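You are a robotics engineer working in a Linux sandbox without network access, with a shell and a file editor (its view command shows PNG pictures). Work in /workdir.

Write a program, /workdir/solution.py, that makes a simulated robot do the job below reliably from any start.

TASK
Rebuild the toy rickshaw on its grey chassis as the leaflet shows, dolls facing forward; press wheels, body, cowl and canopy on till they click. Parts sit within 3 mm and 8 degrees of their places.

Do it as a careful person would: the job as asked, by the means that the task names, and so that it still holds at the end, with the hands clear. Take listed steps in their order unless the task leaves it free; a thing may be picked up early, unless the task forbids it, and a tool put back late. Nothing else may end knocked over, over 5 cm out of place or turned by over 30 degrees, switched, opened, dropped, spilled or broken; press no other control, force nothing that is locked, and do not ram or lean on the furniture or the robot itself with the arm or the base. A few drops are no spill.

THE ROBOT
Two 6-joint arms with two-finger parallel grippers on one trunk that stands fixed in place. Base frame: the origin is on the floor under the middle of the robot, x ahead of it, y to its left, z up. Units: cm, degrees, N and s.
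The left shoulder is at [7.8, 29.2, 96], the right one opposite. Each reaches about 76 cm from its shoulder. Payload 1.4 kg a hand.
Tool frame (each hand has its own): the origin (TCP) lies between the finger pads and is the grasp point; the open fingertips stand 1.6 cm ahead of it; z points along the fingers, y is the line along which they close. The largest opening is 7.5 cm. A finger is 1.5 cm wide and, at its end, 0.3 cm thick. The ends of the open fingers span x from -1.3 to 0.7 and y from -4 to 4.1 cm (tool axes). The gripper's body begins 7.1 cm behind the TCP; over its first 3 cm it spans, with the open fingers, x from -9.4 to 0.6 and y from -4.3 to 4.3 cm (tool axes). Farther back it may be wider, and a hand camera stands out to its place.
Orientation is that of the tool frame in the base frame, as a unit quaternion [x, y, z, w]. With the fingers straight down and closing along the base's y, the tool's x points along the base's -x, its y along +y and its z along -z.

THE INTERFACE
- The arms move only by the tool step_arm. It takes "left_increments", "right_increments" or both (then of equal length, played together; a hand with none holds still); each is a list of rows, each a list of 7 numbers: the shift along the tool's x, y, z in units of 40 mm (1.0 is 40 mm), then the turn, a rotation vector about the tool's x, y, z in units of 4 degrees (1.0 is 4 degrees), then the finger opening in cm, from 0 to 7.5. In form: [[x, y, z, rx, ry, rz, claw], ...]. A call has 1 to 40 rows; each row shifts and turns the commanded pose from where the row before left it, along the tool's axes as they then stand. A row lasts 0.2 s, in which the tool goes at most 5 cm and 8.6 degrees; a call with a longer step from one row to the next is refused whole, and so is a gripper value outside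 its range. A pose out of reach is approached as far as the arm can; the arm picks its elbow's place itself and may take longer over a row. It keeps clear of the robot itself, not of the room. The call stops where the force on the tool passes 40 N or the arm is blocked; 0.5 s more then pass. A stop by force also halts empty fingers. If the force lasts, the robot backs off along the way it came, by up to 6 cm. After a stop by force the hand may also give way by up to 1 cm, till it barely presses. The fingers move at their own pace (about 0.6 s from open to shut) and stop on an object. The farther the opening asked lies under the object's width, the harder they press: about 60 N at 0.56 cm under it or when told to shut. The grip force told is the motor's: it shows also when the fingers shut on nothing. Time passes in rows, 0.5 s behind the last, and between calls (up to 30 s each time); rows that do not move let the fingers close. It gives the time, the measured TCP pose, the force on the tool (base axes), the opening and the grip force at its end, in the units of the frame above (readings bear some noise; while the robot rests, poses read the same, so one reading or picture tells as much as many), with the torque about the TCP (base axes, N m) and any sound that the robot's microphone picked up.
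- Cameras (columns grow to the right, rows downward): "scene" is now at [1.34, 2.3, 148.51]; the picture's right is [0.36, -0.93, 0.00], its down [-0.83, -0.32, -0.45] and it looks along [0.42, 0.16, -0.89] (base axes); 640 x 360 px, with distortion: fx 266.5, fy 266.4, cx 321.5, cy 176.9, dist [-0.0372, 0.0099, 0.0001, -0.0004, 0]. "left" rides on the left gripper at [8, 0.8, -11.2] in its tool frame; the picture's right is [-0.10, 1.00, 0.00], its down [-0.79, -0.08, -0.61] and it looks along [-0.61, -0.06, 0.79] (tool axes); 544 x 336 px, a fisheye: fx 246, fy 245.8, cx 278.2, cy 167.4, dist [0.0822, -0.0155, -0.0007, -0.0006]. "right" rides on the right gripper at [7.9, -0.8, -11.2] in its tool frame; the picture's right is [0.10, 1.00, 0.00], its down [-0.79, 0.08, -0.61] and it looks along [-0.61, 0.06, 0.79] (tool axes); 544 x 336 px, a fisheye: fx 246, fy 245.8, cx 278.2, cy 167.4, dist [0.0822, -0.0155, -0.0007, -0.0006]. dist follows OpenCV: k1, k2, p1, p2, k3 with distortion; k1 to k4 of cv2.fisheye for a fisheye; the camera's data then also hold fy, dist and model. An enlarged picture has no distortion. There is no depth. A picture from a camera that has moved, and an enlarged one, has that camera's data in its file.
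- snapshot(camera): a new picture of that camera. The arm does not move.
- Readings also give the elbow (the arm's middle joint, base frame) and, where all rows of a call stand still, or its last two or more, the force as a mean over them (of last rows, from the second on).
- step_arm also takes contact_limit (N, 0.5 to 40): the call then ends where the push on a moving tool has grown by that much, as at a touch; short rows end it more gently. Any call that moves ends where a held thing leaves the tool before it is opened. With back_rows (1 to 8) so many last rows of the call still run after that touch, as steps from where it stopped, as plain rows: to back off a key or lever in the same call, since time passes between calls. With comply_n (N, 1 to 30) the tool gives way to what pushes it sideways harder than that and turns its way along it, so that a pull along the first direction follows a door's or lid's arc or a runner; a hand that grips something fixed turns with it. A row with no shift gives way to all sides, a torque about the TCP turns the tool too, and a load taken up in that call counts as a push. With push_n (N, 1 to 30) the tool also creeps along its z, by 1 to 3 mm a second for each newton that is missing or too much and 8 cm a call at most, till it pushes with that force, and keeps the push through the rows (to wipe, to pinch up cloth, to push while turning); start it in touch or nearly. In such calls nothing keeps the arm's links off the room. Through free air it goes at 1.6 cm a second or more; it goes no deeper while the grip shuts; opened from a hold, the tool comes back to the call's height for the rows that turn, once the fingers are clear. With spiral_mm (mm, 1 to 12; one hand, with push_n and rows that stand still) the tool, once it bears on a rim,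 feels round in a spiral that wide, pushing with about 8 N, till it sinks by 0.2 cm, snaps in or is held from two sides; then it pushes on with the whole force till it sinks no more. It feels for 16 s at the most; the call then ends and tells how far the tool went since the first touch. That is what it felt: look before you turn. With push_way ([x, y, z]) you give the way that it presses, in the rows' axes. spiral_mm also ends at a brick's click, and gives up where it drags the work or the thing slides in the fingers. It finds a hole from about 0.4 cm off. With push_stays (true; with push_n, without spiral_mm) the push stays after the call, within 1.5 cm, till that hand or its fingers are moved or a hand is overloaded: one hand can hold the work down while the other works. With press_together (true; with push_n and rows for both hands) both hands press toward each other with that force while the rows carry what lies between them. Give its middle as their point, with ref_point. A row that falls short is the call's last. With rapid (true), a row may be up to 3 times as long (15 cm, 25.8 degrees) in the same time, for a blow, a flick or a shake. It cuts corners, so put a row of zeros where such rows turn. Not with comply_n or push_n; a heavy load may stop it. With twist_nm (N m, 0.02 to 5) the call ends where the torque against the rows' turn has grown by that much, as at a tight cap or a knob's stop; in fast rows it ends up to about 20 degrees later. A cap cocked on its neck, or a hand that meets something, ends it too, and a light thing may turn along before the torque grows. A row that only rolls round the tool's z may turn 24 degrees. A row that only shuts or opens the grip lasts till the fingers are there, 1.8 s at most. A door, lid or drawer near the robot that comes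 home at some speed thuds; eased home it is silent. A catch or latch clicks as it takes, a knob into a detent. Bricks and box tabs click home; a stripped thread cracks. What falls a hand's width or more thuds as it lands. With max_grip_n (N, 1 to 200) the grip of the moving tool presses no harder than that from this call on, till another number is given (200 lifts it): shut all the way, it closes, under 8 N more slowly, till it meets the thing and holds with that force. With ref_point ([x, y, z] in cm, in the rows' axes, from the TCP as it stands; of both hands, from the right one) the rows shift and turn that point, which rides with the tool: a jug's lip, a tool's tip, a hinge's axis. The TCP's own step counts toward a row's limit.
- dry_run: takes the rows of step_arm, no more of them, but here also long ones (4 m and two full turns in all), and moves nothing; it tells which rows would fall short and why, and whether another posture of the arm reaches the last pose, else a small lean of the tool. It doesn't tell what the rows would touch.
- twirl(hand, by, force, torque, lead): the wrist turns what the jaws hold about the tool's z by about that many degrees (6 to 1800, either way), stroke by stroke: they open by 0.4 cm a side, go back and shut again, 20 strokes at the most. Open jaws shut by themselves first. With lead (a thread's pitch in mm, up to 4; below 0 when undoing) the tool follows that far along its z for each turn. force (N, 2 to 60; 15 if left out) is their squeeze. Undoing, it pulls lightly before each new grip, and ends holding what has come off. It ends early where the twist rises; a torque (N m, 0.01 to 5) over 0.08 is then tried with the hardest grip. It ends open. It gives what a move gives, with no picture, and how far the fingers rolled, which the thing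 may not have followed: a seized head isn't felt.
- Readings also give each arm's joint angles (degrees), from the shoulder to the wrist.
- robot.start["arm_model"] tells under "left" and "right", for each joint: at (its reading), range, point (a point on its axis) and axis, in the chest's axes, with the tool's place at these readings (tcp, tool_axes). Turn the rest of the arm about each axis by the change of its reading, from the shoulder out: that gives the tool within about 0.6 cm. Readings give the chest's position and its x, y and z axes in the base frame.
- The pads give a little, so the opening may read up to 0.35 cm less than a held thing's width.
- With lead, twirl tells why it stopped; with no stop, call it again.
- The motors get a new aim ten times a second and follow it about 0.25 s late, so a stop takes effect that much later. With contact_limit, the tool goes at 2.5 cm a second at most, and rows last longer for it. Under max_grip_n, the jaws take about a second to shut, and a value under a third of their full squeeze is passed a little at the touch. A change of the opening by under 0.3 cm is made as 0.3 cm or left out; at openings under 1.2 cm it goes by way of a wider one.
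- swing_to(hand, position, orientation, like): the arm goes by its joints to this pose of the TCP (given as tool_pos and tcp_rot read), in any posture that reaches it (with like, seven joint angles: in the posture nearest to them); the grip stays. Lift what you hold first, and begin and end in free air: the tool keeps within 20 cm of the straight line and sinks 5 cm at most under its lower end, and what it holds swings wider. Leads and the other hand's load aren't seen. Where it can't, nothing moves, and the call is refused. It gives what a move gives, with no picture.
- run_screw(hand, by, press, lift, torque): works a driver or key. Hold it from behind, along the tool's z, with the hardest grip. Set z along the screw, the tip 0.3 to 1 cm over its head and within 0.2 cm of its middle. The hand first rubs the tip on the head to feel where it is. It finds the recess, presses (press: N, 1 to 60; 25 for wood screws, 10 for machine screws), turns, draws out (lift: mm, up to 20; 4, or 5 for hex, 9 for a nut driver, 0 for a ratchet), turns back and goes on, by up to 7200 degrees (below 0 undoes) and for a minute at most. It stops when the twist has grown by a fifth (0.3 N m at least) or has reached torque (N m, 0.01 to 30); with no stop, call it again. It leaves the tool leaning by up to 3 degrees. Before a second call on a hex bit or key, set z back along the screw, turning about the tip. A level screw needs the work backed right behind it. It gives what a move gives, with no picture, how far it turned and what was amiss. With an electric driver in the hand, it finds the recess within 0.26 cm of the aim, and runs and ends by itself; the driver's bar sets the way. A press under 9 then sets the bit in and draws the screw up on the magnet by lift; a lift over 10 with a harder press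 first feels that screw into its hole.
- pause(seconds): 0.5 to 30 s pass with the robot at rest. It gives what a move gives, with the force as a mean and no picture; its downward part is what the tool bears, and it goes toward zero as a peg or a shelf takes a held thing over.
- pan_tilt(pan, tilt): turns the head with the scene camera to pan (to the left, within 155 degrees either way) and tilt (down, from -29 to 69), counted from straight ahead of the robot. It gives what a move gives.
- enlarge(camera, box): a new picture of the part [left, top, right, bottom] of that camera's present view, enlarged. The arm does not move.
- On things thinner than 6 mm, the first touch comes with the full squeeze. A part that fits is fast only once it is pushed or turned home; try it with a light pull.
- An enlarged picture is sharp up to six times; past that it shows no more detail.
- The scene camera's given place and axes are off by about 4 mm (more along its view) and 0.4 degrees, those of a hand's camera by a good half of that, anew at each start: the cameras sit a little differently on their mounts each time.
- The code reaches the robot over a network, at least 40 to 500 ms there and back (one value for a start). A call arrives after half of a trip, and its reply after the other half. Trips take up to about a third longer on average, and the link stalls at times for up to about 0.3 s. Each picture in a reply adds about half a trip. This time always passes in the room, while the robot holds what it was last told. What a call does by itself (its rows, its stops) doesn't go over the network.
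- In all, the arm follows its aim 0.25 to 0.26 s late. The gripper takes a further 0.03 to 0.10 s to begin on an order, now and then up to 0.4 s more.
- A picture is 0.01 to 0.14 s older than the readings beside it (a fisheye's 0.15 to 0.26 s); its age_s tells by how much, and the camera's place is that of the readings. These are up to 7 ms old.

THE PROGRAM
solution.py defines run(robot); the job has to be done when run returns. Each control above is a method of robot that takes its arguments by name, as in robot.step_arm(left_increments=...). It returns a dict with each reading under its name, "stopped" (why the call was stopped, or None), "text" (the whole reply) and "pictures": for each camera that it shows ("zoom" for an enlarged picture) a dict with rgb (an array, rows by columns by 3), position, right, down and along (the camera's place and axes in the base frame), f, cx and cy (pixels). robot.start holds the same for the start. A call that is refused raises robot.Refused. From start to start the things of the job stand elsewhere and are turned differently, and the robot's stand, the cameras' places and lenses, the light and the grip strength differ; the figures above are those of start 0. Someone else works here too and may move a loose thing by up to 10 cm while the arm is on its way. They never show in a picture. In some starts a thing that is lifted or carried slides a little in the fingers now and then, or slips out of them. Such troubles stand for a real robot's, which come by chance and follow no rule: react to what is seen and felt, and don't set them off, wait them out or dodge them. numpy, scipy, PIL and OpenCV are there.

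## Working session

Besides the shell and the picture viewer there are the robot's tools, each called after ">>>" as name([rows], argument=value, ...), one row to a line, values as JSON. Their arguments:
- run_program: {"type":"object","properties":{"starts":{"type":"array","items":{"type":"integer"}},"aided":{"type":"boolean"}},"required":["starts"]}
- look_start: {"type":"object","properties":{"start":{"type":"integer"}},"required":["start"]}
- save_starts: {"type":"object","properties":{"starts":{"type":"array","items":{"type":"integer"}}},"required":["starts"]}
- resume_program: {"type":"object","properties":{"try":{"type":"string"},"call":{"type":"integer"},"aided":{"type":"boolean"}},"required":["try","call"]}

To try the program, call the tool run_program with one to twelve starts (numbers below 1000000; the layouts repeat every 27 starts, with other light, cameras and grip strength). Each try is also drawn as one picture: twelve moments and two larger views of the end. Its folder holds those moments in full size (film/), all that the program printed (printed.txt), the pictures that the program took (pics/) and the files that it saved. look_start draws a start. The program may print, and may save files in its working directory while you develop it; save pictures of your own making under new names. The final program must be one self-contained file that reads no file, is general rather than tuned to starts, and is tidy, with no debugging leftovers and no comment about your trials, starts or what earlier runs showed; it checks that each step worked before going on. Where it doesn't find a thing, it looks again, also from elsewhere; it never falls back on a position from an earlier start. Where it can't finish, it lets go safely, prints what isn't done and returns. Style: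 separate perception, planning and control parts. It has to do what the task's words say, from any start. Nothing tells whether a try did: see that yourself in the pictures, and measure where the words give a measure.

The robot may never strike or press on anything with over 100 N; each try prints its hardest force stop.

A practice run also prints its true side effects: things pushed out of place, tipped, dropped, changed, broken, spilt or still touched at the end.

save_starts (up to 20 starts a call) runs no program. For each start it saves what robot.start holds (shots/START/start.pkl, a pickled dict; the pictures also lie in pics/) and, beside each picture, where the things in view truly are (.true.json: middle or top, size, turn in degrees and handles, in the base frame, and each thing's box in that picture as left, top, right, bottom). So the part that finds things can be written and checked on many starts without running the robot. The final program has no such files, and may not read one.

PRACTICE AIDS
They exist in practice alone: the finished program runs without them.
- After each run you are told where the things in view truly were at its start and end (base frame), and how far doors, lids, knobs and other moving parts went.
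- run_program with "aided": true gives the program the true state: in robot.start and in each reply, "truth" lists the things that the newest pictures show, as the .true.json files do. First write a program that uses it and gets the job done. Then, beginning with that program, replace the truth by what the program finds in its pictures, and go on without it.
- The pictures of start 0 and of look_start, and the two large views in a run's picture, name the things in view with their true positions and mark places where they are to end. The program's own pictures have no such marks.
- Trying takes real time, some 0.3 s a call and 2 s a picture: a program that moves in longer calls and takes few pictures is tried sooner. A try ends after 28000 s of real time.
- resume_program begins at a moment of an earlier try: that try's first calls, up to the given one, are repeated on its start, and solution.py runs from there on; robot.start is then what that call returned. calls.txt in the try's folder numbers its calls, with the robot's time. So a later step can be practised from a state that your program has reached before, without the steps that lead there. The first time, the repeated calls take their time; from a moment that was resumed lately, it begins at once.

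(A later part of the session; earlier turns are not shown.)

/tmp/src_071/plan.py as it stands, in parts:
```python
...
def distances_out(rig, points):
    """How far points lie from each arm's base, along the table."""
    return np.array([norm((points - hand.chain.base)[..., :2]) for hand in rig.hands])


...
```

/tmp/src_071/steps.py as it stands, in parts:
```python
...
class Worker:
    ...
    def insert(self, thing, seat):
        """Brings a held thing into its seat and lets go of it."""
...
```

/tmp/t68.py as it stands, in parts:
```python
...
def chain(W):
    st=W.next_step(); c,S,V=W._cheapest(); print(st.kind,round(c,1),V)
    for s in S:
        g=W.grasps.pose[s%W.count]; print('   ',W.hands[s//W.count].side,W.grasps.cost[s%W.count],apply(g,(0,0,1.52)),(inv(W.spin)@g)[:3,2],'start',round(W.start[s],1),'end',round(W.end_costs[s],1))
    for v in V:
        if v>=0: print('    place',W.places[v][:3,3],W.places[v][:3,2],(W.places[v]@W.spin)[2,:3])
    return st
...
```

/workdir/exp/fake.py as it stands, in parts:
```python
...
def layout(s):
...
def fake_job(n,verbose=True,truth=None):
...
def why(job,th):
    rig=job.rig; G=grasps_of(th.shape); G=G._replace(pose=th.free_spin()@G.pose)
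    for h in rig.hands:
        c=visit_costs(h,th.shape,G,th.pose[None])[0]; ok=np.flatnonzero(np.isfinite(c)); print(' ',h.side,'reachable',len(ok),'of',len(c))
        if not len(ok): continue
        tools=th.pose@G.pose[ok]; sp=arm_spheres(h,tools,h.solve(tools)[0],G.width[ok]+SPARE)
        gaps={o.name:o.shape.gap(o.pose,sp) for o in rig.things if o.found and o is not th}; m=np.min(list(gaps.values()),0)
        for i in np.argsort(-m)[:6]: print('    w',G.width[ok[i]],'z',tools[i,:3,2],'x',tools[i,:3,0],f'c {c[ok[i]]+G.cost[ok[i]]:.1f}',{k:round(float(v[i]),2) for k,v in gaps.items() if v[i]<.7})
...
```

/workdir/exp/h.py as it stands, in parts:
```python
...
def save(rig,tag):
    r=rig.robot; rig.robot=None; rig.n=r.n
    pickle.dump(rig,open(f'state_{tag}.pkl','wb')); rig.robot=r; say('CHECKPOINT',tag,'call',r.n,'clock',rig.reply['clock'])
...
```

```bash
cd /workdir && cat src/kin.py && cat exp/fake.py && sed -n 40,88p src/parts.py
```

```text
import numpy as np
from geo import *

JOINTS = [0, 1, 3, 4, 5, 6]
MOST_BEND = 133  # an elbow that is bent farther brings the hand against the arm
JOINT_GIVE = np.array([0.17, 0.14, 0.16, 3.9, 3.9, 7])  # degrees by which each joint yields to a N m


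class Chain:
    """The kinematics of one arm, as its motors read it. Joint angles are in degrees; stacks are welcome."""

    def __init__(self, start, side):
        model = start["arm_model"][side]
        chest = pose(start["chest position"], orthonormal(np.array(start["chest axes"]).T))
        self.home = np.array(model["at"])[JOINTS]
        self.limits = np.array(model["range"])[JOINTS]
        self.limits[2, 1] = min(self.limits[2, 1], MOST_BEND)
        self.points = apply(chest, np.array(model["point"])[JOINTS])
        self.axes = unit(np.array(model["axis"])[JOINTS] @ chest[:3, :3].T)
        self.tool = chest @ pose(model["tcp"], orthonormal(np.array(model["tool_axes"]).T))
        self.base = self.points[0]
        wrist = self.points[5] + self.axes[5] * (self.axes[5] @ (self.points[4] - self.points[5]))
        self.wrist_in_tool = apply(inv(self.tool), wrist)
        self.outward = unit((wrist - self.base) * [1, 1, 0])
        self.sideways = np.cross(UP, self.outward)
        plane = [(p - self.base) @ self.outward + 1j * p[2] for p in (*self.points[1:4], wrist)]
        self.shoulder, self.links = plane[0], np.diff(plane)
        self.signs = np.sign([self.axes[0][2], *(-self.axes[1:4] @ self.sideways)])

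    def forward(self, q):
        """The tool's pose, and a point on each joint's axis and its direction."""
        turns = rot(self.axes * np.radians(q - self.home)[..., None])
        steps = pose(self.points - np.einsum("...kij,kj->...ki", turns, self.points), turns)
        for joint in range(1, 6):
            steps[..., joint, :, :] = steps[..., joint - 1, :, :] @ steps[..., joint, :, :]
        points, axes = (np.einsum("...kij,kj->...ki", steps[..., :3, :3], v) for v in (self.points, self.axes))
        return steps[..., 5, :, :] @ self.tool, points + steps[..., :3, 3], axes

    def pose(self, q):
        return self.forward(q)[0]

    def inverse(self, target):
        """The elbow-up joint angles of a pose, whatever the joints' ranges; out of reach, the arm is straight."""
        wrist = apply(target, self.wrist_in_tool) - self.base * [1, 1, 0]
        swing = np.radians(heading(wrist) - heading(self.outward))
        axes = rot(-swing[..., None] * UP) @ target[..., :3, :3]
        last = np.exp(1j * np.arctan2(axes[..., 2, 2], axes[..., 2] @ self.outward))
        upper, fore, hand = np.abs(self.links)
        span = norm(wrist[..., :2]) + 1j * wrist[..., 2] - last * hand - self.shoulder
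        length = np.clip(abs(span), abs(upper - fore) + 0.01, upper + fore - 0.01)
        span *= length / abs(span)
        lift = np.arccos((upper ** 2 + length ** 2 - fore ** 2) / (2 * upper * length))
        elbow = span / length * upper * np.exp(1j * lift)
        pitches = np.angle(np.stack([elbow, span - elbow, last], -1) / self.links)
        turns = [swing, *np.moveaxis(np.diff(pitches, prepend=0), -1, 0)]
        turns = [angle * sign for angle, sign in zip(turns, self.signs)]
        axes = rot(self.sideways * pitches[..., 2:]) @ axes
        for joint, column in ((4, 2), (5, 0)):
            first, now = self.tool[:3, column], axes[..., column]
            turns.append(np.arctan2(now @ np.cross(self.axes[joint], first), now @ first))
            axes = rot(-self.axes[joint] * turns[-1][..., None]) @ axes
        middle = self.limits.mean(1)
        return middle + wrap(self.home + np.degrees(np.stack(turns, -1)) - middle)

    def leeway(self, q):
        """How many degrees the nearest joint is from its end. A nearly straight elbow counts as an end, and so does
        a wrist that is nearly locked."""
        bend = np.degrees(np.angle(self.links[0] / self.links[1])) - self.signs[2] * (q[..., 2] - self.home[2])
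        ends = np.minimum(q - self.limits[:, 0], self.limits[:, 1] - q) - [0, 0, 0, 0, 12, 0]
        return np.minimum(ends.min(-1), (bend * abs(bend) - 16 ** 2) / 75)

    def strained(self, q, force):
        """The joint angles that have to be commanded for the tool to push with a force."""
        t, points, axes = self.forward(q)
        return q + JOINT_GIVE * np.sum(np.cross(axes, t[..., None, :3, 3] - points) * force[..., None, :], -1) / 100

    def weight_torques(self, q):
        """Roughly what the arm's own weight puts on each joint, in N m."""
        t, points, axes = self.forward(q)
        places = [points[1], points[1:3].mean(0), points[2:4].mean(0), points[4], points[5], apply(t, (-4, 0, -10))]
        levers = np.triu(np.tile([0, 14, 10, 4.5, 4, 7.5], (6, 1)))[..., None] * (places - points[:, None])
        return np.sum(np.cross(UP, levers.sum(1)) * axes, 1) / 100
"""kinematic stand-in for the robot: rows are followed exactly, no pictures"""
import sys,pickle,json,time
sys.path.insert(0,'/workdir/src'); sys.path.insert(0,'/workdir/exp')
from job import *
from scipy.spatial import Delaunay
np.set_printoptions(precision=2,suppress=True,linewidth=200)
NAMES={'rickshaw chassis':'chassis','rear bench':'bench','passenger doll':'passenger','driver seat':'seat','driver doll':'driver','handlebar':'handlebar','toy suitcase':'suitcase',
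 'rickshaw wheel':'wheel','rear body':'body','front cowl':'cowl','rickshaw canopy':'canopy','white parts tray':'white','cream parts tray':'cream'}
def true_pose(t,shape):
    T=shift(*t['centre'])@turn('z',t['yaw'])
    if t['tilt']>60: T=T@turn('y',90)
    return T@shift(*-shape.middle)
def layout(s):
    T={}
    for c in ('left','right','scene'):
        for t in json.load(open(f'/workdir/shots/{s}/pics/000_{c}.true.json'))['things']: T[(t['name'],tuple(t['centre']))]=t
    T=list(T.values()); names=[t['name'] for t in T]; Z=list(layout(0)) if s else T
    def rel(a,b):
        A,B=[[t for t in Z if t['name']==n][0] for n in (a,b)]; mine=[t for t in T if t['name']==b][0]
        c=apply(shift(*mine['centre'])@turn('z',mine['yaw']-B['yaw']),np.array(A['centre'])-B['centre']); T.append(dict(A,centre=c,yaw=A['yaw']+mine['yaw']-B['yaw']))
    if 'cream parts tray' not in names: rel('cream parts tray','rear body')
    if 'white parts tray' not in names: rel('white parts tray','front cowl')
    if names.count('rickshaw wheel')<4:
        T=[t for t in T if t['name']!='rickshaw wheel']; B=[t for t in Z if t['name']=='rear body'][0]; mine=[t for t in T if t['name']=='rear body'][0]
        for A in Z:
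            if A['name']=='rickshaw wheel': T.append(dict(A,centre=apply(shift(*mine['centre'])@turn('z',mine['yaw']-B['yaw']),np.array(A['centre'])-B['centre'])))
    if 'handlebar' not in names: rel('handlebar','front cowl')
    return T
def inform(job,truth,cm=(.15,.15,.05),deg=(.3,.3,2),strip=12):
    rig=job.rig; wheels=list(job.wheels); trays=[]; rig.fences=[]
    for t in truth:
        n=NAMES.get(t['name'])
        if n is None: continue
        th=wheels.pop() if n=='wheel' else job.parts[n] if n in job.parts else Thing(rig,n,TRAY)
        if th.shape is TRAY: trays.append(th)
        th.place(rig.table,inv(rig.table.pose)@true_pose(t,th.shape),spread(cm,deg)); th.found=True
        if n=='white': white=th
    back=max(23.8,*[apply(inv(white.pose),p.middle)[1]+9.65+2 for p in job.parts.values() if p.found and abs(apply(inv(white.pose),p.middle)[0])<18])
    L=Thing(rig,'leaflet',LEAFLET); L.place(rig.table,shift(z=-white.local[2,3])@white.local@shift(0,back,0)@turn('z',90),spread(0,0)); L.found=True
    for t in truth:
        if 'leaflet' in t['name']: L.place(rig.table,shift(*t['centre'][:2],0)@turn('z',t['yaw']+90),spread(0,0))
    rig.belief.tell(None,rig.table,shift(0,0,74),.02,1)
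    g=GROUND
    c=np.vstack([apply(t.pose,[(a*20,b,0) for a in(-1,1) for b in(-11-strip,15)])[:,:2] for t in trays]); E=ConvexHull(c).equations
    rig.ground=np.minimum(-(g@E[:,:2].T+E[:,2]).max(-1),g[...,0]-16)
class Fake:
    def __init__(s,n):
        s.start=pickle.load(open(f'/workdir/shots/{n}/start.pkl','rb')); s.r=dict(s.start); s.Refused=KeyError; s.ch={k:Chain(s.start,k) for k in('left','right')}; s.clock=0; s.n=0; s.pics=0
        s.T={k:s.ch[k].pose(np.array(s.r[k+'_joint angles'])[JOINTS]) for k in s.ch}; s.want=0; s.push=0
    def pause(s,**a): return s.r
    def step_arm(s,**a):
        s.n+=1; s.r['heard']=None
        for k in s.ch:
            rows=a.get(k+'_increments')
            if rows:
                for r in rows:
                    assert norm(np.array(r[:3]))*4<5 and norm(np.array(r[3:6]))*4<8.6 and 0<=r[6]<=7.5
                    s.T[k]=s.T[k]@pose(np.array(r[:3])*4,rot(np.radians(r[3:6])*4))
                    l=s.ch[k].leeway(s.ch[k].inverse(s.T[k]))
                    if l<-1: print('  !! leeway',k,round(l,1),s.ch[k].inverse(s.T[k]))
                h=[h for h in s.rig.hands if h.side==k][0]
                s.r[k+'_width']=r[6] if r[6]>0 else s.r[k+'_width'] if h.load else s.want-.09
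                dt=.2*len(rows)+.6
            q=np.zeros(7); q[JOINTS]=s.ch[k].inverse(s.T[k])
            s.r.update({k+'_tool_pos':s.T[k][:3,3],k+'_tcp_rot':Rotation.from_matrix(s.T[k][:3,:3]).as_quat(),k+'_joint angles':q,k+'_contact_force':[0,0,0]})
        s.clock+=dt; s.r['stopped']=None; s.r['text']=''; return s.r
def fake_job(n,verbose=True,truth=None):
    robot=Fake(n); job=Job(robot); robot.rig=job.rig; del job.rig.things[-4:]; inform(job,truth or layout(n)); W=job.worker; job.log=[]
    def measure(hand,things,*a,**k): robot.pics+=1; return [True]*len(things)
    job.eyes.measure=measure; job.eyes.take_in=job.eyes.verify=lambda *a:True; Hand.picture=lambda *a:None; job.scout.face=lambda *a:None
    ci=W.close_in
    def close_in(thing,step): robot.want=step.width; ci(thing,step)
    W.close_in=close_in
    def push_home(h,g,seat,*a):
        h.move(seat.pose@g); job.rig.clicks+=seat.clicks; return True
    ls=W.look_at_seat
    def look_at_seat(h,th,seat):
        if not th.holder: th.local=seat.local
        return ls(h,th,seat)
    W.look_at_seat=look_at_seat
    vw=W.view
    def view(*a,**k):
        r=vw(*a,**k); job.log+=['NOVIEW']*(not r); return r
    W.view=view
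    W.push_home=push_home
    for k in('take','put','hand_over'):
        def f(thing,step,k=k,g=getattr(W,k)):
            job.log.append(f'{k[0]}{step.hand.side[0].upper()}:{thing.name}')
            if verbose: print('  ',k,thing.name,step.hand.side,'w',step.width,'at',apply(step.grasp,(0,0,1)),'z',step.grasp[:3,2],'x',step.grasp[:3,0],'' if step.place is None else step.place[:3,3])
            return g(thing,step)
        setattr(W,k,f)
    return robot,job
def why(job,th):
    rig=job.rig; G=grasps_of(th.shape); G=G._replace(pose=th.free_spin()@G.pose)
    for h in rig.hands:
        c=visit_costs(h,th.shape,G,th.pose[None])[0]; ok=np.flatnonzero(np.isfinite(c)); print(' ',h.side,'reachable',len(ok),'of',len(c))
        if not len(ok): continue
        tools=th.pose@G.pose[ok]; sp=arm_spheres(h,tools,h.solve(tools)[0],G.width[ok]+SPARE)
        gaps={o.name:o.shape.gap(o.pose,sp) for o in rig.things if o.found and o is not th}; m=np.min(list(gaps.values()),0)
        for i in np.argsort(-m)[:6]: print('    w',G.width[ok[i]],'z',tools[i,:3,2],'x',tools[i,:3,0],f'c {c[ok[i]]+G.cost[ok[i]]:.1f}',{k:round(float(v[i]),2) for k,v in gaps.items() if v[i]<.7})
if __name__=='__main__':
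    for n in map(int,sys.argv[2:]):
        t0=time.time(); robot,job=fake_job(n,sys.argv[1]=='v'); job.choose_site(); err=''
        try:
            for w in WHEELS_AT: job.mount_wheel(w)
            job.station()
            for m in MOUNTS: job.mount(m)
            job.finish()
        except Trouble as e: err='TROUBLE '+str(e)
        print(n,job.rig.site[:2,3],round(heading(job.chassis.pose[:3,0])),f'mem {__import__("resource").getrusage(0).ru_maxrss//1000} cpu {time.time()-t0:.0f} sim {robot.clock:.0f} calls {robot.n} pics {robot.pics}',' '.join(job.log),err,flush=True)


def across(height, width, cost):
    """Pinches from all sides of something round."""
    return [((0, 0, height), (np.cos(a), np.sin(a), 0), width, cost) for a in np.radians(range(0, 180, 30))]


STUDS = [bevelled((8.5, 9.27), 0.84, (1.2, 1.93), "grey"),
         *mirrored(*(peg(x, 1.3, 1.2, 2, "grey") for x in (3.52, 12.01)))]
CHASSIS = Shape([
    box((0, 12.9), 2.5, (0, 1.2), "grey", 0.03), box((12.9, 15.5), 0.365, (0.02, 1.2), "black"),
    box((-0.28, 0), 2.38, (0.28, 0.81), "black"), *mirrored(stub(2.82, 2.5, 3.3), stub(14.73, 0.365, 1.19)), *STUDS],
    [((x, 0, 0.6), "y", 5.0, abs(x - 7.5) / 4) for x in (1.0, 4.8, 6.0, 7.2, 8.6, 10.2, 11.6)],
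    flip=(shift(z=1.2) @ turn("x", 180), Shape(STUDS)))
WHEEL = Shape([lathe([(1.55, 0), (1.7, 0.22), (1.7, 0.87), (1.55, 1.02)], "black", sides=32),
               lathe([(1.1, 0.9), (1.1, 1.025)], "hub", sides=24, trust=0.5),
               lathe([(0.3, -0.005), (0.3, 0.1)], "hole", sides=12, trust=0.7)],
              across(0.55, 3.4, 0), alike=0, round_=True)
BODY = Shape([
    box(3.5, 2.5, (0, 0.9), "black"), box((-3.5, -3.14), 2.5, (0.9, 3.2), "black"),
    box((3.15, 3.5), 2.5, (0.9, 2.4), "black"), box((-3.76, -3.5), 2.76, (2.45, 2.7), "black"),
    box((-0.09, 0.21), 0.8, (0.9, 1.5), "black"), box((-3.53, -3.5), 1.02, (1.04, 1.79), "yellow"),
    *mirrored(slab([(-3.5, 0.9), (-3.5, 3.2), (0.81, 3.2), (1.41, 2.0), (1.41, 0.9)], (2.14, 2.5), "black"),
              slab([(1.41, 0.9), (1.41, 1.37), (3.15, 2.4), (3.5, 2.4), (3.5, 0.9)], (2.14, 2.5), "black"),
              box((-3.5, 0.6), (2.5, 2.76), (2.45, 2.7), "black"),
              *arch(-0.7, -0.485, 2.02, 2.24, (2.5, 3.71), "black"),
              box((-3.56, -3.5), (1.4, 2.25), (1.15, 2.0), "red"))],
    [((-0.3, 0, 2.57), "y", 5.52, 0), ((2.7, 0, 0.9), "y", 5.0, 2), ((3.325, 0, 1.8), "x", 0.35, 3),
     ((-3.2, 1.9, 1.6), "z", 3.2, 4), ((-3.2, -1.9, 1.6), "z", 3.2, 4)])
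COWL = Shape([
    box((-1.5, 0.9), 2.5, (0, 2.68), "black"), lathe([(0.29, 2.66), (0.29, 2.685)], "hole", (-0.9, 0, 0), sides=12),
    *mirrored(lathe([(0.425, 0.9), (0.34, 1.03), (0.13, 1.09)], "lamp", (0, 2.01, 1.975), "x", 12)),
    slab([(0.9, 1.48), (0.9, 1.77), (2.53, 1.87), (3.72, 1.57), (4.19, 1.18)], 1.59, "orange")],
    [((-0.2, 0, 1.6), "y", 5.0, 0), ((-0.3, 0, 2.3), "x", 2.4, 2),
     *(((-0.3, y, 1.34), "z", 2.68, 2) for y in (-1.7, 0, 1.7))])
SEAT = Shape([box(1.2, 1.49, (0, 1.99), "brown", 0.08), box((-1.49, -1.11), 1.49, (0.92, 3.2), "brown", 0.12),
              peg(0, 0, 1.99, 2.79, "brown")],
             [((-0.1, 0, 1.4), "y", 2.98, 0), ((-0.15, 0, 1.5), "x", 2.69, 1), ((-1.3, 0, 2.7), "x", 0.38, 3)])
BENCH = Shape([box((-1.83, 1.06), 2.05, (0, 1.3), "red", 0.16), box((-1.83, -1.12), 2.05, (1.27, 4.03), "red", 0.22),
               peg(0, 0, 1.3, 2.09, "red")],
              [((-1.475, 0, 3.2), "y", 4.1, 0), ((-0.4, 0, 0.65), "y", 4.1, 0.5), ((-1.475, 0, 3.2), "x", 0.71, 0.5),
               ((0, 1.3, 0.65), "z", 1.3, 2), ((0, -1.3, 0.65), "z", 1.3, 2)])
HANDLEBAR = Shape(
    [lathe([(0.15, -0.9), (0.245, -0.77), (0.245, 0)], "steel", sides=12, trust=0.5),
     lathe([(0.495, 0), (0.495, 1.21)], "lead"), lathe([(0.317, -1.8), (0.317, 1.8)], "lead", (0, 0, 1.51), "y")],
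    [*(((x, 0, 1.5), "y", 3.4, 0.5 + 5 * abs(x)) for x in (-0.15, 0, 0.15)), ((0, 0, 1.5), "x", 0.62, 1.5),
     ((0, 0, 0.65), "x", 0.98, 0), ((0, 0, 0.55), "y", 0.98, 1.5), ((0, 0, 0.45), "z", 2.7, 3),
     *(((0, y, 1.5), "z", 0.62, abs(y)) for y in (-1.5, -1.15, 1.15, 1.5))], alike=2)
DRIVER, PASSENGER = doll("green"), doll("pink")
```

```bash
cd /workdir && cat > /tmp/p2.py <<'E'
import sys; sys.argv=['x']; sys.path.insert(0,'/workdir/exp')
from fake import *
robot,job=fake_job(21)
rig=job.rig
print(robot.start['chest position'],robot.start['chest axes'])
for h in rig.hands: print(h.side,h.chain.base,h.chain.shoulder,np.abs(h.chain.links),h.chain.wrist_in_tool,h.chain.limits.tolist())
for t in layout(21): print(t['name'],np.round(t['centre'],1),t['yaw'],t['tilt'],np.round(distances_out(rig,np.array(t['centre'])),1))
for n in 'cowl','seat','bench','handlebar','driver','passenger','canopy','suitcase':
    print(n); why(job,job.parts[n])
E
time timeout 500 python /tmp/p2.py; python - <<'E'
from PIL import Image
im=Image.open('/workdir/shots/21/pics/000_scene.png'); im.resize((1600,900),Image.LANCZOS).save('/tmp/a.png')
E
```

```text
[-0.01, 0.01, 96.01] [[1.0, -0.0004, 0.0], [0.0004, 1.0, 0.0], [0.0, 0.0, 1.0]]
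left [ 6.   30.01 91.92] (1.9958405118740372+96.01j) [26.4  25.22  7.4 ] [ -4.4    0.   -16.63] [[-148.0, 173.0], [-88.0, 118.0], [2.0, 133.0], [-88.0, 88.0], [2.0, 178.0], [-118.0, 118.0]]
right [  5.98 -29.99  91.92] (2.0003249451263865+96.01j) [26.4  25.22  7.41] [ -4.4    0.   -16.62] [[-148.0, 173.0], [-88.0, 118.0], [2.0, 133.0], [-88.0, 88.0], [2.0, 178.0], [-118.0, 118.0]]
rickshaw chassis [52.6 20.8 75. ] -176.0 0 [47.5 68.9]
rear bench [68.6 42.5 76.4] -95.0 0 [63.8 95.8]
passenger doll [67.9 34.5 76.4] -95.0 0 [62.1 89.4]
driver seat [57.7 -0.4 76. ] -90.0 0 [60.  59.6]
driver doll [66.8 -8.2 76.4] 97.0 0 [71.8 64.6]
handlebar [76.4 -6.1 75.3] -145.0 0 [79.1 74.4]
toy suitcase [ 55.4 -20.7  75.2] -117.0 0 [70.8 50.3]
rickshaw wheel [59.8 54.9 74.9] -95.0 0 [ 59.3 100.5]
rickshaw wheel [59.1 47.9 74.9] -95.0 0 [56.  94.3]
rickshaw wheel [58.4 41.  74.9] -95.0 0 [53.5 88.2]
rickshaw wheel [57.8 34.  74.9] -95.0 0 [52.  82.3]
rear body [69.5 52.1 76. ] -95.0 0 [ 67.2 103.8]
front cowl [67.9 -1.7 75.7] -90.0 0 [69.5 68.1]
rickshaw canopy [ 67.9 -17.3  77.6] -90.0 0 [77.9 63.2]
cream parts tray [64.7 43.9 74.7] -95.0 0 [60.3 94.4]
white parts tray [ 62.9 -11.5  74.8] -90.0 0 [70.4 59.8]
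cowl
  left reachable 0 of 1982
  right reachable 0 of 1982
seat
  left reachable 20 of 1064
    w 0.38 z [ 0.71  0.   -0.71] x [-0.71 -0.   -0.71] c 9.3 {}
    w 0.38 z [ 0.59  0.   -0.81] x [-0.81 -0.   -0.59] c 8.8 {}
    w 0.38 z [ 0.59  0.   -0.81] x [-0.81 -0.   -0.59] c 5.8 {}
    w 0.38 z [ 0.71  0.   -0.71] x [-0.71 -0.   -0.71] c 6.3 {}
    w 0.38 z [ 0.59  0.   -0.81] x [-0.81 -0.   -0.59] c 6.3 {}
    w 0.38 z [ 0.81  0.   -0.59] x [-0.59 -0.   -0.81] c 9.8 {}
  right reachable 23 of 1064
    w 0.38 z [ 0.59  0.   -0.81] x [-0.81 -0.   -0.59] c 6.5 {}
    w 0.38 z [ 0.71  0.   -0.71] x [-0.71 -0.   -0.71] c 6.3 {}
    w 0.38 z [ 0.59  0.   -0.81] x [-0.81 -0.   -0.59] c 9.4 {}
    w 0.38 z [ 0.71  0.   -0.71] x [-0.71 -0.   -0.71] c 9.3 {}
    w 0.38 z [ 0.59  0.   -0.81] x [-0.81 -0.   -0.59] c 6.7 {}
    w 0.38 z [ 0.81  0.   -0.59] x [-0.59 -0.   -0.81] c 9.8 {}
bench
  left reachable 12 of 1444
    w 0.71 z [ 0.7  -0.06 -0.71] x [-0.7   0.06 -0.71] c 6.8 {}
    w 0.71 z [ 0.7  -0.06 -0.71] x [-0.7   0.06 -0.71] c 3.8 {}
    w 0.71 z [ 0.7  -0.06 -0.71] x [-0.7   0.06 -0.71] c 2.8 {}
    w 0.71 z [ 0.7  -0.06 -0.71] x [-0.7   0.06 -0.71] c 4.3 {}
    w 0.71 z [ 0.7  -0.06 -0.71] x [-0.7   0.06 -0.71] c 2.2 {}
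    w 0.71 z [ 0.7  -0.06 -0.71] x [-0.7   0.06 -0.71] c 2.0 {}
  right reachable 0 of 1444
handlebar
  left reachable 0 of 3236
  right reachable 0 of 3236
driver
  left reachable 0 of 8360
  right reachable 42 of 8360
    w 1.66 z [ 0.7   0.09 -0.71] x [-0.7  -0.09 -0.71] c 15.4 {'canopy': 0.35}
    w 1.66 z [ 0.7   0.09 -0.71] x [-0.7  -0.09 -0.71] c 18.4 {'canopy': 0.34}
    w 1.66 z [ 0.7   0.09 -0.71] x [-0.7  -0.09 -0.71] c 15.8 {'canopy': 0.29}
    w 1.66 z [ 0.7   0.09 -0.71] x [-0.7  -0.09 -0.71] c 14.4 {'canopy': 0.24}
    w 1.66 z [ 0.8   0.1  -0.59] x [-0.58 -0.07 -0.81] c 18.8 {'canopy': 0.27, 'white': 0.23}
    w 1.66 z [ 0.7   0.09 -0.71] x [-0.7  -0.09 -0.71] c 13.8 {'canopy': 0.16}
passenger
  left reachable 85 of 8360
    w 1.66 z [ 0.53  0.25 -0.81] x [-0.73 -0.34 -0.59] c 20.5 {}
    w 1.66 z [ 0.64  0.3  -0.71] x [-0.64 -0.3  -0.71] c 18.3 {}
    w 1.66 z [ 0.53  0.25 -0.81] x [-0.73 -0.34 -0.59] c 17.7 {}
    w 1.66 z [ 0.64  0.3  -0.71] x [-0.64 -0.3  -0.71] c 15.3 {}
    w 1.66 z [ 0.53  0.25 -0.81] x [-0.73 -0.34 -0.59] c 16.3 {}
    w 1.66 z [ 0.64  0.3  -0.71] x [-0.64 -0.3  -0.71] c 14.3 {}
  right reachable 0 of 8360
canopy
  left reachable 0 of 1740
  right reachable 2 of 1740
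    w 1.8 z [ 0.81  0.   -0.59] x [-0.59 -0.   -0.81] c 9.3 {}
    w 1.8 z [ 0.71  0.   -0.71] x [-0.71 -0.   -0.71] c 8.8 {}
suitcase
  left reachable 0 of 2400
  right reachable 90 of 2400
    w 3.8 z [ 0.14 -0.07 -0.99] x [-0.88  0.45 -0.16] c 10.1 {}
    w 3.8 z [ 0.28 -0.14 -0.95] x [-0.85  0.43 -0.31] c 9.2 {}
    w 3.8 z [ 0.4  -0.21 -0.89] x [-0.79  0.4  -0.45] c 9.5 {}
    w 3.8 z [ 0.14 -0.07 -0.99] x [-0.88  0.45 -0.16] c 7.1 {}
    w 2.6 z [ 0.07  0.14 -0.99] x [-0.45 -0.88 -0.16] c 9.9 {}
    w 3.8 z [ 0.28 -0.14 -0.95] x [-0.85  0.43 -0.31] c 6.2 {}
real	0m7.282s
user	0m12.756s
sys	0m0.519s
```

View /tmp/a.png

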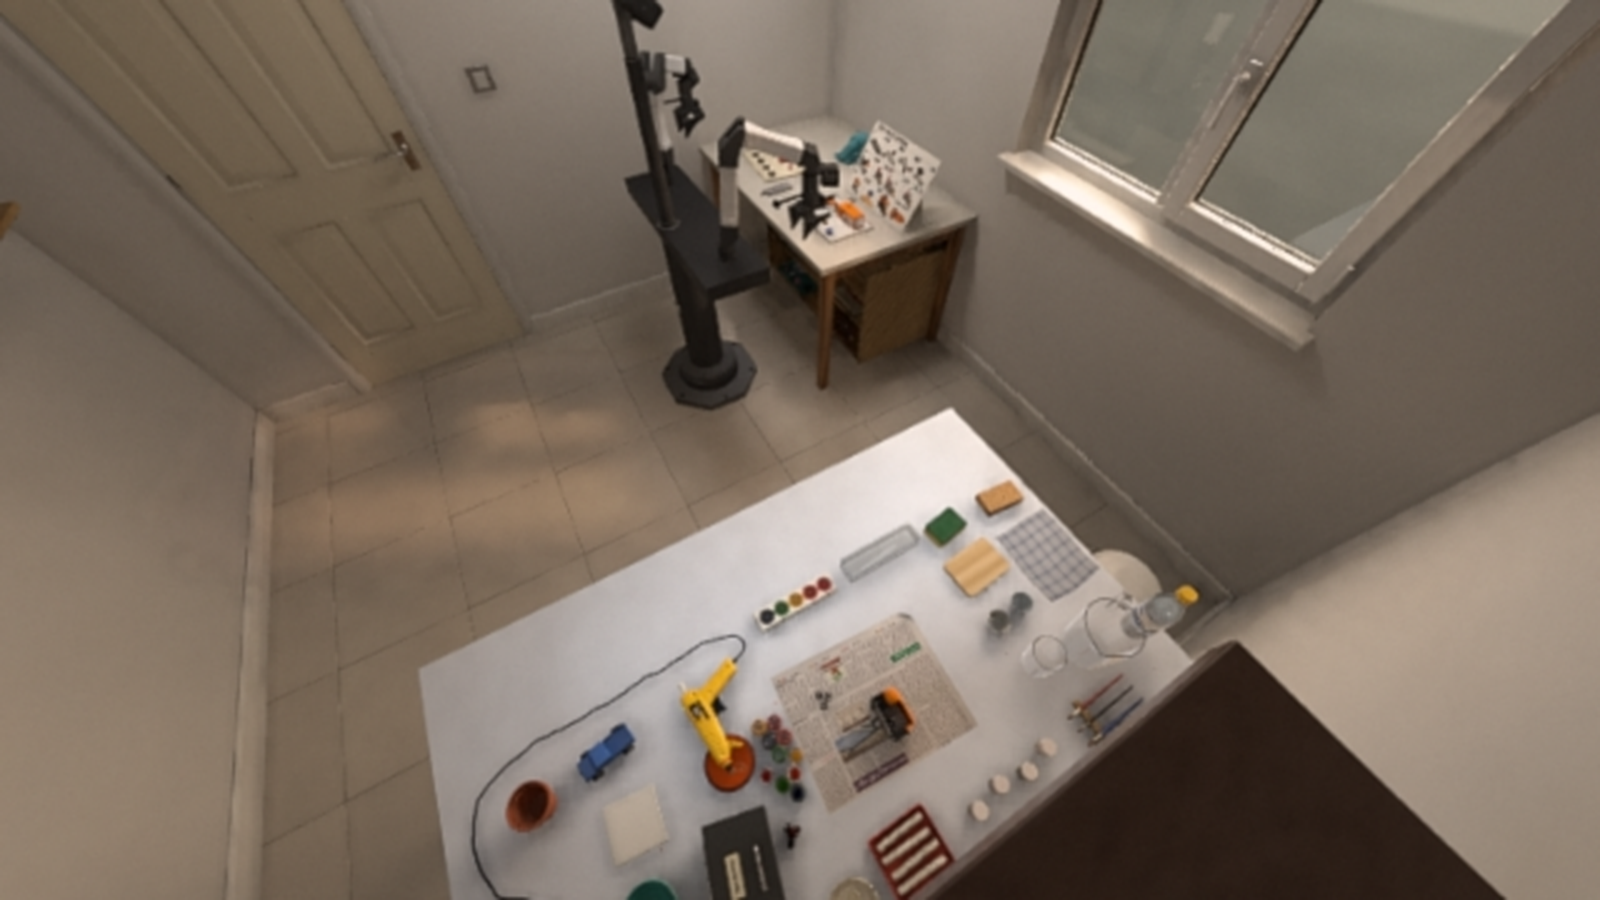

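```bash
cd /workdir && cat exp/pc.py; python - <<'E'
import re
L=[l.split() for l in open('/workdir/runs/071_start17/calls.txt')]
s=''.join('e' if l[3]=='enlarge' else 's' if l[3]=='step_arm' else '?' for l in L)
for i in range(0,1400,100): print(i+1,L[i][1],s[i:i+100])
E
sed -n 190,200p runs/071_start17/calls.txt; ls runs/071_start17/pics | sed -n 200,210p
```

```text
"""pc.py RUN_START cols width call... (a-b[/step] = all pictures in a range) -> /tmp/a.png ; works for runs without harness"""
import sys,glob,cv2,numpy as np
run='/workdir/runs/'+sys.argv[1].replace('_','_start'); cols,w=int(sys.argv[2]),int(sys.argv[3])
L=[l.split() for l in open(run+'/calls.txt')]; calls=[(int(l[0]),l[1]) for l in L if l[3] in('enlarge','snapshot')]
fs=sorted((f for f in glob.glob(f'{run}/pics/*.png') if '/000_' not in f),key=lambda f:int(f.split('/')[-1].split('_')[0]))
F={c:(f,t) for (c,t),f in zip(calls[::-1],fs[::-1])}; want=[]
for a in sys.argv[4:]:
    if '-' in a:
        r,_,st=a.partition('/'); lo,hi=map(int,r.split('-')); want+=sorted(c for c in F if lo<=c<=hi)[::int(st or 1)]
    else: want.append(int(a))
ims=[]
for c in want:
    im=cv2.imread(F[c][0]); im=(255*(im/255.)**.75).astype(np.uint8)[::-1,::-1]; k=w/max(im.shape[:2]); im=cv2.resize(im,None,fx=k,fy=k,interpolation=cv2.INTER_AREA); im=np.pad(im,((0,w-im.shape[0]),(0,w-im.shape[1]),(0,0)))
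    cv2.putText(im,f'{c} {float(F[c][1]):.0f}s',(2,13),0,.45,(0,0,255),1); ims.append(im)
ims+=[ims[0]*0]*(-len(ims)%cols); cv2.imwrite('/tmp/a.png',np.vstack([np.hstack(ims[i:i+cols]) for i in range(0,len(ims),cols)])); print(len(want),len(F),len(fs))
1 0.2 eeseeeeeeeeeeeeeeseeeeeeeeeeeeeseeeeeeeeeeseseeeeeseeeeeeeeeeeseeeeeeeeeeeeee?sseeeeeeeeeeeeeeee?see
101 177.1 eeeeeeeesesesssesesssssssessesesssessesesssssesseseesseessssssssssssssssssssssssesessseseseesseessss
201 338.5 sssssssssssssseeseesseesssssssssssssseeseesssssssssssssssseesseessssssssssssseesseesssssssseeseessss
301 440.8 ssssssssssseeseessssssssssseeeessssssssssssssssssseseesseesssssssssssssssseeseeseessssssssssseeseess
401 545.8 sssssssssssseeseessseessssssssssssseeseessseessssssssssseeseesssssssssssssseeseesssseessssssssssssse
501 646.3 eseessssssssssssssssssseeseeeeseeeseseseeseessssssssssssssseeseessseessssssssssssssseeseesssseesssss
601 786.7 sssssssseeseesssssssssssseeseesssssssssseeseesssssssssssssseeseessssssssssssssseeseessssssssssssssss
701 890.9 seseeseesssssssssssseeseessssssssssssssseeseessssssssssssseeseesssssssssssseeseesssssssssssssseesees
801 991.0 ssssssssssssseeseessssssssssssssseeseessssssssssssssseeeeseeeeeseeeeseseeseesssssssssssseeeessssssss
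901 1128.2 sssssseeseessssssssssssseeseesssseesssssssssssseeseesssseesssssssssssseeseessssssssseeseesssssssssss
1001 1229.4 eesseesssssssssssseseesseessssssssssseeseesssssssssssssseesseessssssssssssssseeseessssssssssssssssee
1101 1337.1 seesssseesssssssssssssssseeseessssssssssssseeseessssssssssssssseesseesssssssssssssssssseseeseesssees
1201 1443.6 sssssssssssssssss?essssssssesesesssss?esesessseseseesseessseessssssssssssssssssssesessseseseeseessee
1301 1592.5 sssssssssssssssssssssssssssssss?esssssss?esesesssessseeseeseesssseesssseessssssssssssssssssss?esesss
190 326.3 s step_arm
191 326.6 s enlarge
192 327.3 s enlarge
193 329.4 s step_arm
194 330.9 s step_arm
195 331.1 s enlarge
196 331.6 s enlarge
197 333.4 s step_arm
198 334.8 s step_arm
199 336.1 s step_arm
200 337.5 s step_arm
1082_zoom.png
1085_zoom.json
1085_zoom.png
1086_zoom.json
1086_zoom.png
108_zoom.json
108_zoom.png
1098_zoom.json
1098_zoom.png
1099_zoom.json
1099_zoom.png
```

```bash
cd /workdir && cat src/rig.py
```

```text
import itertools
import numpy as np
from geo import *
from kin import *
from belief import *
from parts import *
from plan import moved, GROUND

USUAL_TABLE_HEIGHT = 74.0  # only a first guess; the table is measured
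ROW_UNITS = np.repeat([4, np.radians(4)], 3)


class Trouble(Exception):
    """A step did not go as it should."""


class Thing(Frame):
    """Something with a shape that lies on the table, sits on another thing or is in a hand."""

    def __init__(self, rig, name, shape):
        super().__init__(rig.belief, None, np.eye(4), 0, 0)
        self.rig, self.name, self.shape = rig, name, shape
        self.found, self.sure, self.failures = False, True, []
        rig.things.append(self)

    @property
    def middle(self):
        return apply(self.pose, self.shape.middle)

    @property
    def surface(self):
        """A few points on it."""
        return apply(self.pose, self.shape.skin[::8, :3])

    @property
    def holder(self):
        """The hand that carries it, if any."""
        if isinstance(self.parent, Thing):
            return self.parent.holder
        return next((hand for hand in self.rig.hands if hand.tool is self.parent), None)

    @property
    def members(self):
        """The thing and all that sits on it."""
        return [self, *(m for thing in self.rig.things if thing.parent is self and thing.found for m in thing.members)]

    def upright_frame(self):
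        """A frame at its middle with the room's axes, in its own frame."""
        return inv(self.pose) @ pose(self.middle)

    def play(self, cm, degrees):
        """The covariance of a slide by about so much, between the pads or on what it stands on."""
        if isinstance(self.parent, Wrist):
            return spread((cm, cm / 5, cm), (degrees / 4, degrees, degrees / 4), inv(self.local))
        return spread((cm, cm, cm / 4), (degrees / 4, degrees / 4, degrees), self.upright_frame())

    def free_spin(self):
        """The turn of a round thing about its axis that lines its x-z plane up with how it lies or is held."""
        if not self.shape.round or not (self.holder or abs(self.pose[2, 2]) < 0.7):
            return np.eye(4)
        return turn("z", heading(self.local[1]) - 90 if self.holder else heading(self.pose[2]))

    def misses(self, hand, grasps):
        """What it costs that grasps like these have failed before."""
        return sum((4.0 * (angle_between(grasps, failed) < 20) * (norm((grasps - failed)[:, :3, 3]) < 1.2)
                    for who, failed in self.failures if who is hand), np.zeros(len(grasps)))


class Hand:
    """One arm with its gripper and camera. Poses given to it are true poses, as far as the belief knows them."""

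    def __init__(self, rig, side):
        self.rig, self.side, start = rig, side, rig.reply
        self.chain, self.lens = Chain(start, side), Picture(start["pictures"][side])
        self.tool = Wrist(rig.belief, self.chain, *self.reading())
        self.mount = inv(self.tool.read) @ self.lens.pose
        self.camera = Frame(rig.belief, self.tool, self.mount, 0.25, 0.3)
        self.aim, self.claw, self.gripped = self.tool.read, min(7.5, self.width), 0.0
        self.tool.shape = gripper(round(self.width, 2))

    def reading(self):
        reply = self.rig.reply
        read = pose(reply[self.side + "_tool_pos"], Rotation.from_quat(reply[self.side + "_tcp_rot"]).as_matrix())
        return read, np.array(reply[self.side + "_joint angles"])[JOINTS]

    @property
    def width(self):
        return self.rig.reply[self.side + "_width"]

    @property
    def force(self):
        return np.array(self.rig.reply[self.side + "_contact_force"])

    @property
    def joints(self):
        """The true joint angles."""
        return self.tool.true_joints

    @property
    def load(self):
        return next((thing for thing in self.rig.things if thing.parent is self.tool), None)

    def load_spheres(self):
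        if self.load is None:
            return None
        return np.vstack([moved(inv(self.tool.pose) @ member.pose, member.shape.skin) for member in self.load.members])

    def solve(self, goal):
        """The true joint angles of a pose, and how far the motors are from their ends there."""
        joints = self.chain.inverse(goal)
        return joints, self.chain.leeway(joints - np.degrees(self.tool.errors[:6]))

    def steps(self, poses, cm=4.0, degrees=8.0):
        """Steps that lead through poses by no more than so much each."""
        way = [self.tool.read, *map(self.tool.as_read, poses)]
        marks = np.cumsum([0] + [max(norm((b - a)[:3, 3]) / cm, angle_between(a, b) / degrees, 1e-6)
                                 for a, b in zip(way, way[1:])])
        stops = np.interp(np.linspace(0, marks[-1], int(np.ceil(marks[-1])) + 1), marks, np.arange(len(way)))
        legs = np.minimum(stops.astype(int), len(way) - 2)
        way = [blend(way[leg], way[leg + 1], stop - leg) for leg, stop in zip(legs, stops)]
        return [pose_twist(inv(a) @ b) for a, b in zip(way, way[1:])]

    def steps_to_aim(self, aim, cm=1.0):
        """Steps that bring the commanded pose to `aim`, wherever the tool is."""
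        count = int(max(norm((aim - self.aim)[:3, 3]) / cm, angle_between(aim, self.aim) / 6)) + 1
        way = [blend(self.aim, aim, s) for s in np.linspace(0, 1, count + 1)]
        return [pose_twist(inv(a) @ b) for a, b in zip(way, way[1:])]

    def move(self, *poses, cm=4.0, degrees=8.0, still=0, **options):
        return self.rig.drive({self: self.steps(poses, cm, degrees)}, still, **options)

    def miss(self, goal):
        return apart(goal, self.tool.pose)

    def creep(self, goal, within, tries=4):
        """Moves up to a pose till the readings say that the tool is there; tells whether nothing was in the way."""
        free = self.force
        for _ in range(tries):
            if self.miss(goal) < within:
                break
            slack = inv(self.tool.read) @ self.aim
            stopped = self.move(goal, cm=1, degrees=4, still=2, contact_limit=8)
            if stopped or abs(self.force - free)[2] > 3.2 or norm(self.force - free) > 7:
                self.rig.drive({self: self.steps_to_aim(self.tool.read @ slack)})
                return False
        return self.miss(goal) < 0.3

    def grip(self, width):
        self.claw = min(width, 7.5)
        self.rig.drive({self: []}, 1)

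    def rest(self):
        """Waits till the arm is still; stretched out, it swings on after a move."""
        for _ in range(5):
            before = self.tool.read
            self.rig.call("pause", seconds=0.5)
            if apart(before, self.tool.read) < 0.05:
                break

    def picture(self, point=None, radius=None):
        """A picture taken at rest: the whole view, or what lies within `radius` of a point, enlarged."""
        if self.joints[2] < 48:
            self.rest()
        if point is None:
            return Picture(self.rig.call("snapshot", camera=self.side)["pictures"][self.side])
        local = apply(inv(self.camera.pose), point)
        half = np.clip(1.05 * self.lens.focal[0] * np.arctan(radius / norm(local)), 45, 167)
        middle = np.clip(self.lens.pixels(local), half, self.lens.size - half)
        box = [int(v) for v in (*(middle - half), *(middle + half))]
        return Picture(self.rig.call("enlarge", camera=self.side, box=box)["pictures"]["zoom"])


class Rig:
    """The robot, and what is believed about it and the things."""

    def __init__(self, robot):
        self.robot, self.reply, self.belief, self.things = robot, robot.start, Belief(), []
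        self.hands = [Hand(self, side) for side in ("left", "right")]
        self.table = Frame(self.belief, None, shift(z=USUAL_TABLE_HEIGHT), (0, 0, 1.5), 0)
        self.ground = np.minimum(GROUND[..., 0] - 32, 52 - np.abs(GROUND[..., 1]))
        self.site, self.disturbed, self.fences = None, False, [(UNSEEN, self.table.pose)]
        self.clicks = self.pops = 0  # how often parts were heard to go on and to come off
        self.cramps = 0  # how often the robot has lately found its arms too near each other

    def other(self, hand):
        return self.hands[hand is self.hands[0]]

    @property
    def level(self):
        return self.table.pose[2, 3]

    @property
    def berth(self):
        """How far the arms keep apart where they can."""
        return min(5.5 + self.cramps, 8.5)

    @property
    def scenery(self):
        free = [thing for thing in self.things if thing.found and not isinstance(thing.parent, Thing)]
        return [*(member for thing in free for member in thing.members), *(hand.tool for hand in self.hands)]

    def call(self, control, ways=(), **arguments):
        """Uses a control and takes in its readings; `ways` are the hands with the poses that they are to pass."""
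        try:
            reply = getattr(self.robot, control)(**arguments)
        except self.robot.Refused as refusal:
            raise Trouble(f"{control} was refused: {refusal}")
        cramped = ("meet the other arm" in reply["text"]
                   or any(not np.any(span) for key, span in reply.items() if "allow a turn" in key))
        stopped = reply.get("stopped") or cramped or "out of reach" in reply["text"]
        self.reply = {**self.reply, **reply, "stopped": stopped}
        self.cramps += cramped
        heard = str(reply.get("heard"))
        self.clicks += "snap" in heard or "click" in heard
        self.pops += "pop" in heard
        for hand in self.hands if "left_tool_pos" in reply else ():
            hand.tool.moved_to(*hand.reading(), () if stopped else dict(ways).get(hand, ()))
            hand.tool.shape = gripper(round(hand.width, 2))
        return self.reply

    def drive(self, moves, still=0, **options):
        """Plays the steps of one hand or of both together, then some still rows. Tells why it stopped, if it did."""
        count, stopped = max(map(len, moves.values())) + still, None
        moves = {hand: np.vstack([*steps, np.zeros((count - len(steps), 6))]) for hand, steps in moves.items()}
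        for start in range(0, count, 40):
            rows, shifts = {}, {}
            for hand, steps in moves.items():
                steps = steps[start:start + 40]
                rows[hand.side + "_increments"] = [[*row, float(hand.claw)] for row in (steps / ROW_UNITS).tolist()]
                shifts[hand] = np.array(list(itertools.accumulate(map(twist_pose, steps), np.matmul)))
            ways = [(hand, hand.tool.read @ shifts[hand]) for hand in moves]
            stopped = self.call("step_arm", ways, **rows, **options)["stopped"]
            for hand in moves:
                hand.aim = hand.tool.read if stopped else hand.aim @ shifts[hand][-1]
            self._mind_loads(moves, stopped)
            if stopped:
                break
        return stopped

    def _mind_loads(self, moving, stopped):
        """Notes what has slipped out of a hand."""
        for hand in self.hands:
            thing = hand.load
            left = hand in moving and len(moving) == 1 and "left the tool" in str(stopped)
            if thing and hand.claw == 0 and (left or hand.width < max(hand.gripped - 0.9, hand.gripped / 2)):
                thing.attach(self.table)
                thing.found = False
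                raise Trouble(f"the {thing.name} slipped out of the {hand.side} hand")
```

```bash
cd /workdir && python exp/pc.py 071_17 4 420 186-330/1 >/dev/null; python exp/pc.py 071_17 4 420 188 195 196 215 216 222 223 241 242 323 324 327 328 329 330 350
```

```text
Traceback (most recent call last):
  File "/workdir/exp/pc.py", line 13, in <module>
    im=cv2.imread(F[c][0]); im=(255*(im/255.)**.75).astype(np.uint8)[::-1,::-1]; k=w/max(im.shape[:2]); im=cv2.resize(im,None,fx=k,fy=k,interpolation=cv2.INTER_AREA); im=np.pad(im,((0,w-im.shape[0]),(0,w-im.shape[1]),(0,0)))
                  ~^^^
KeyError: 188
```

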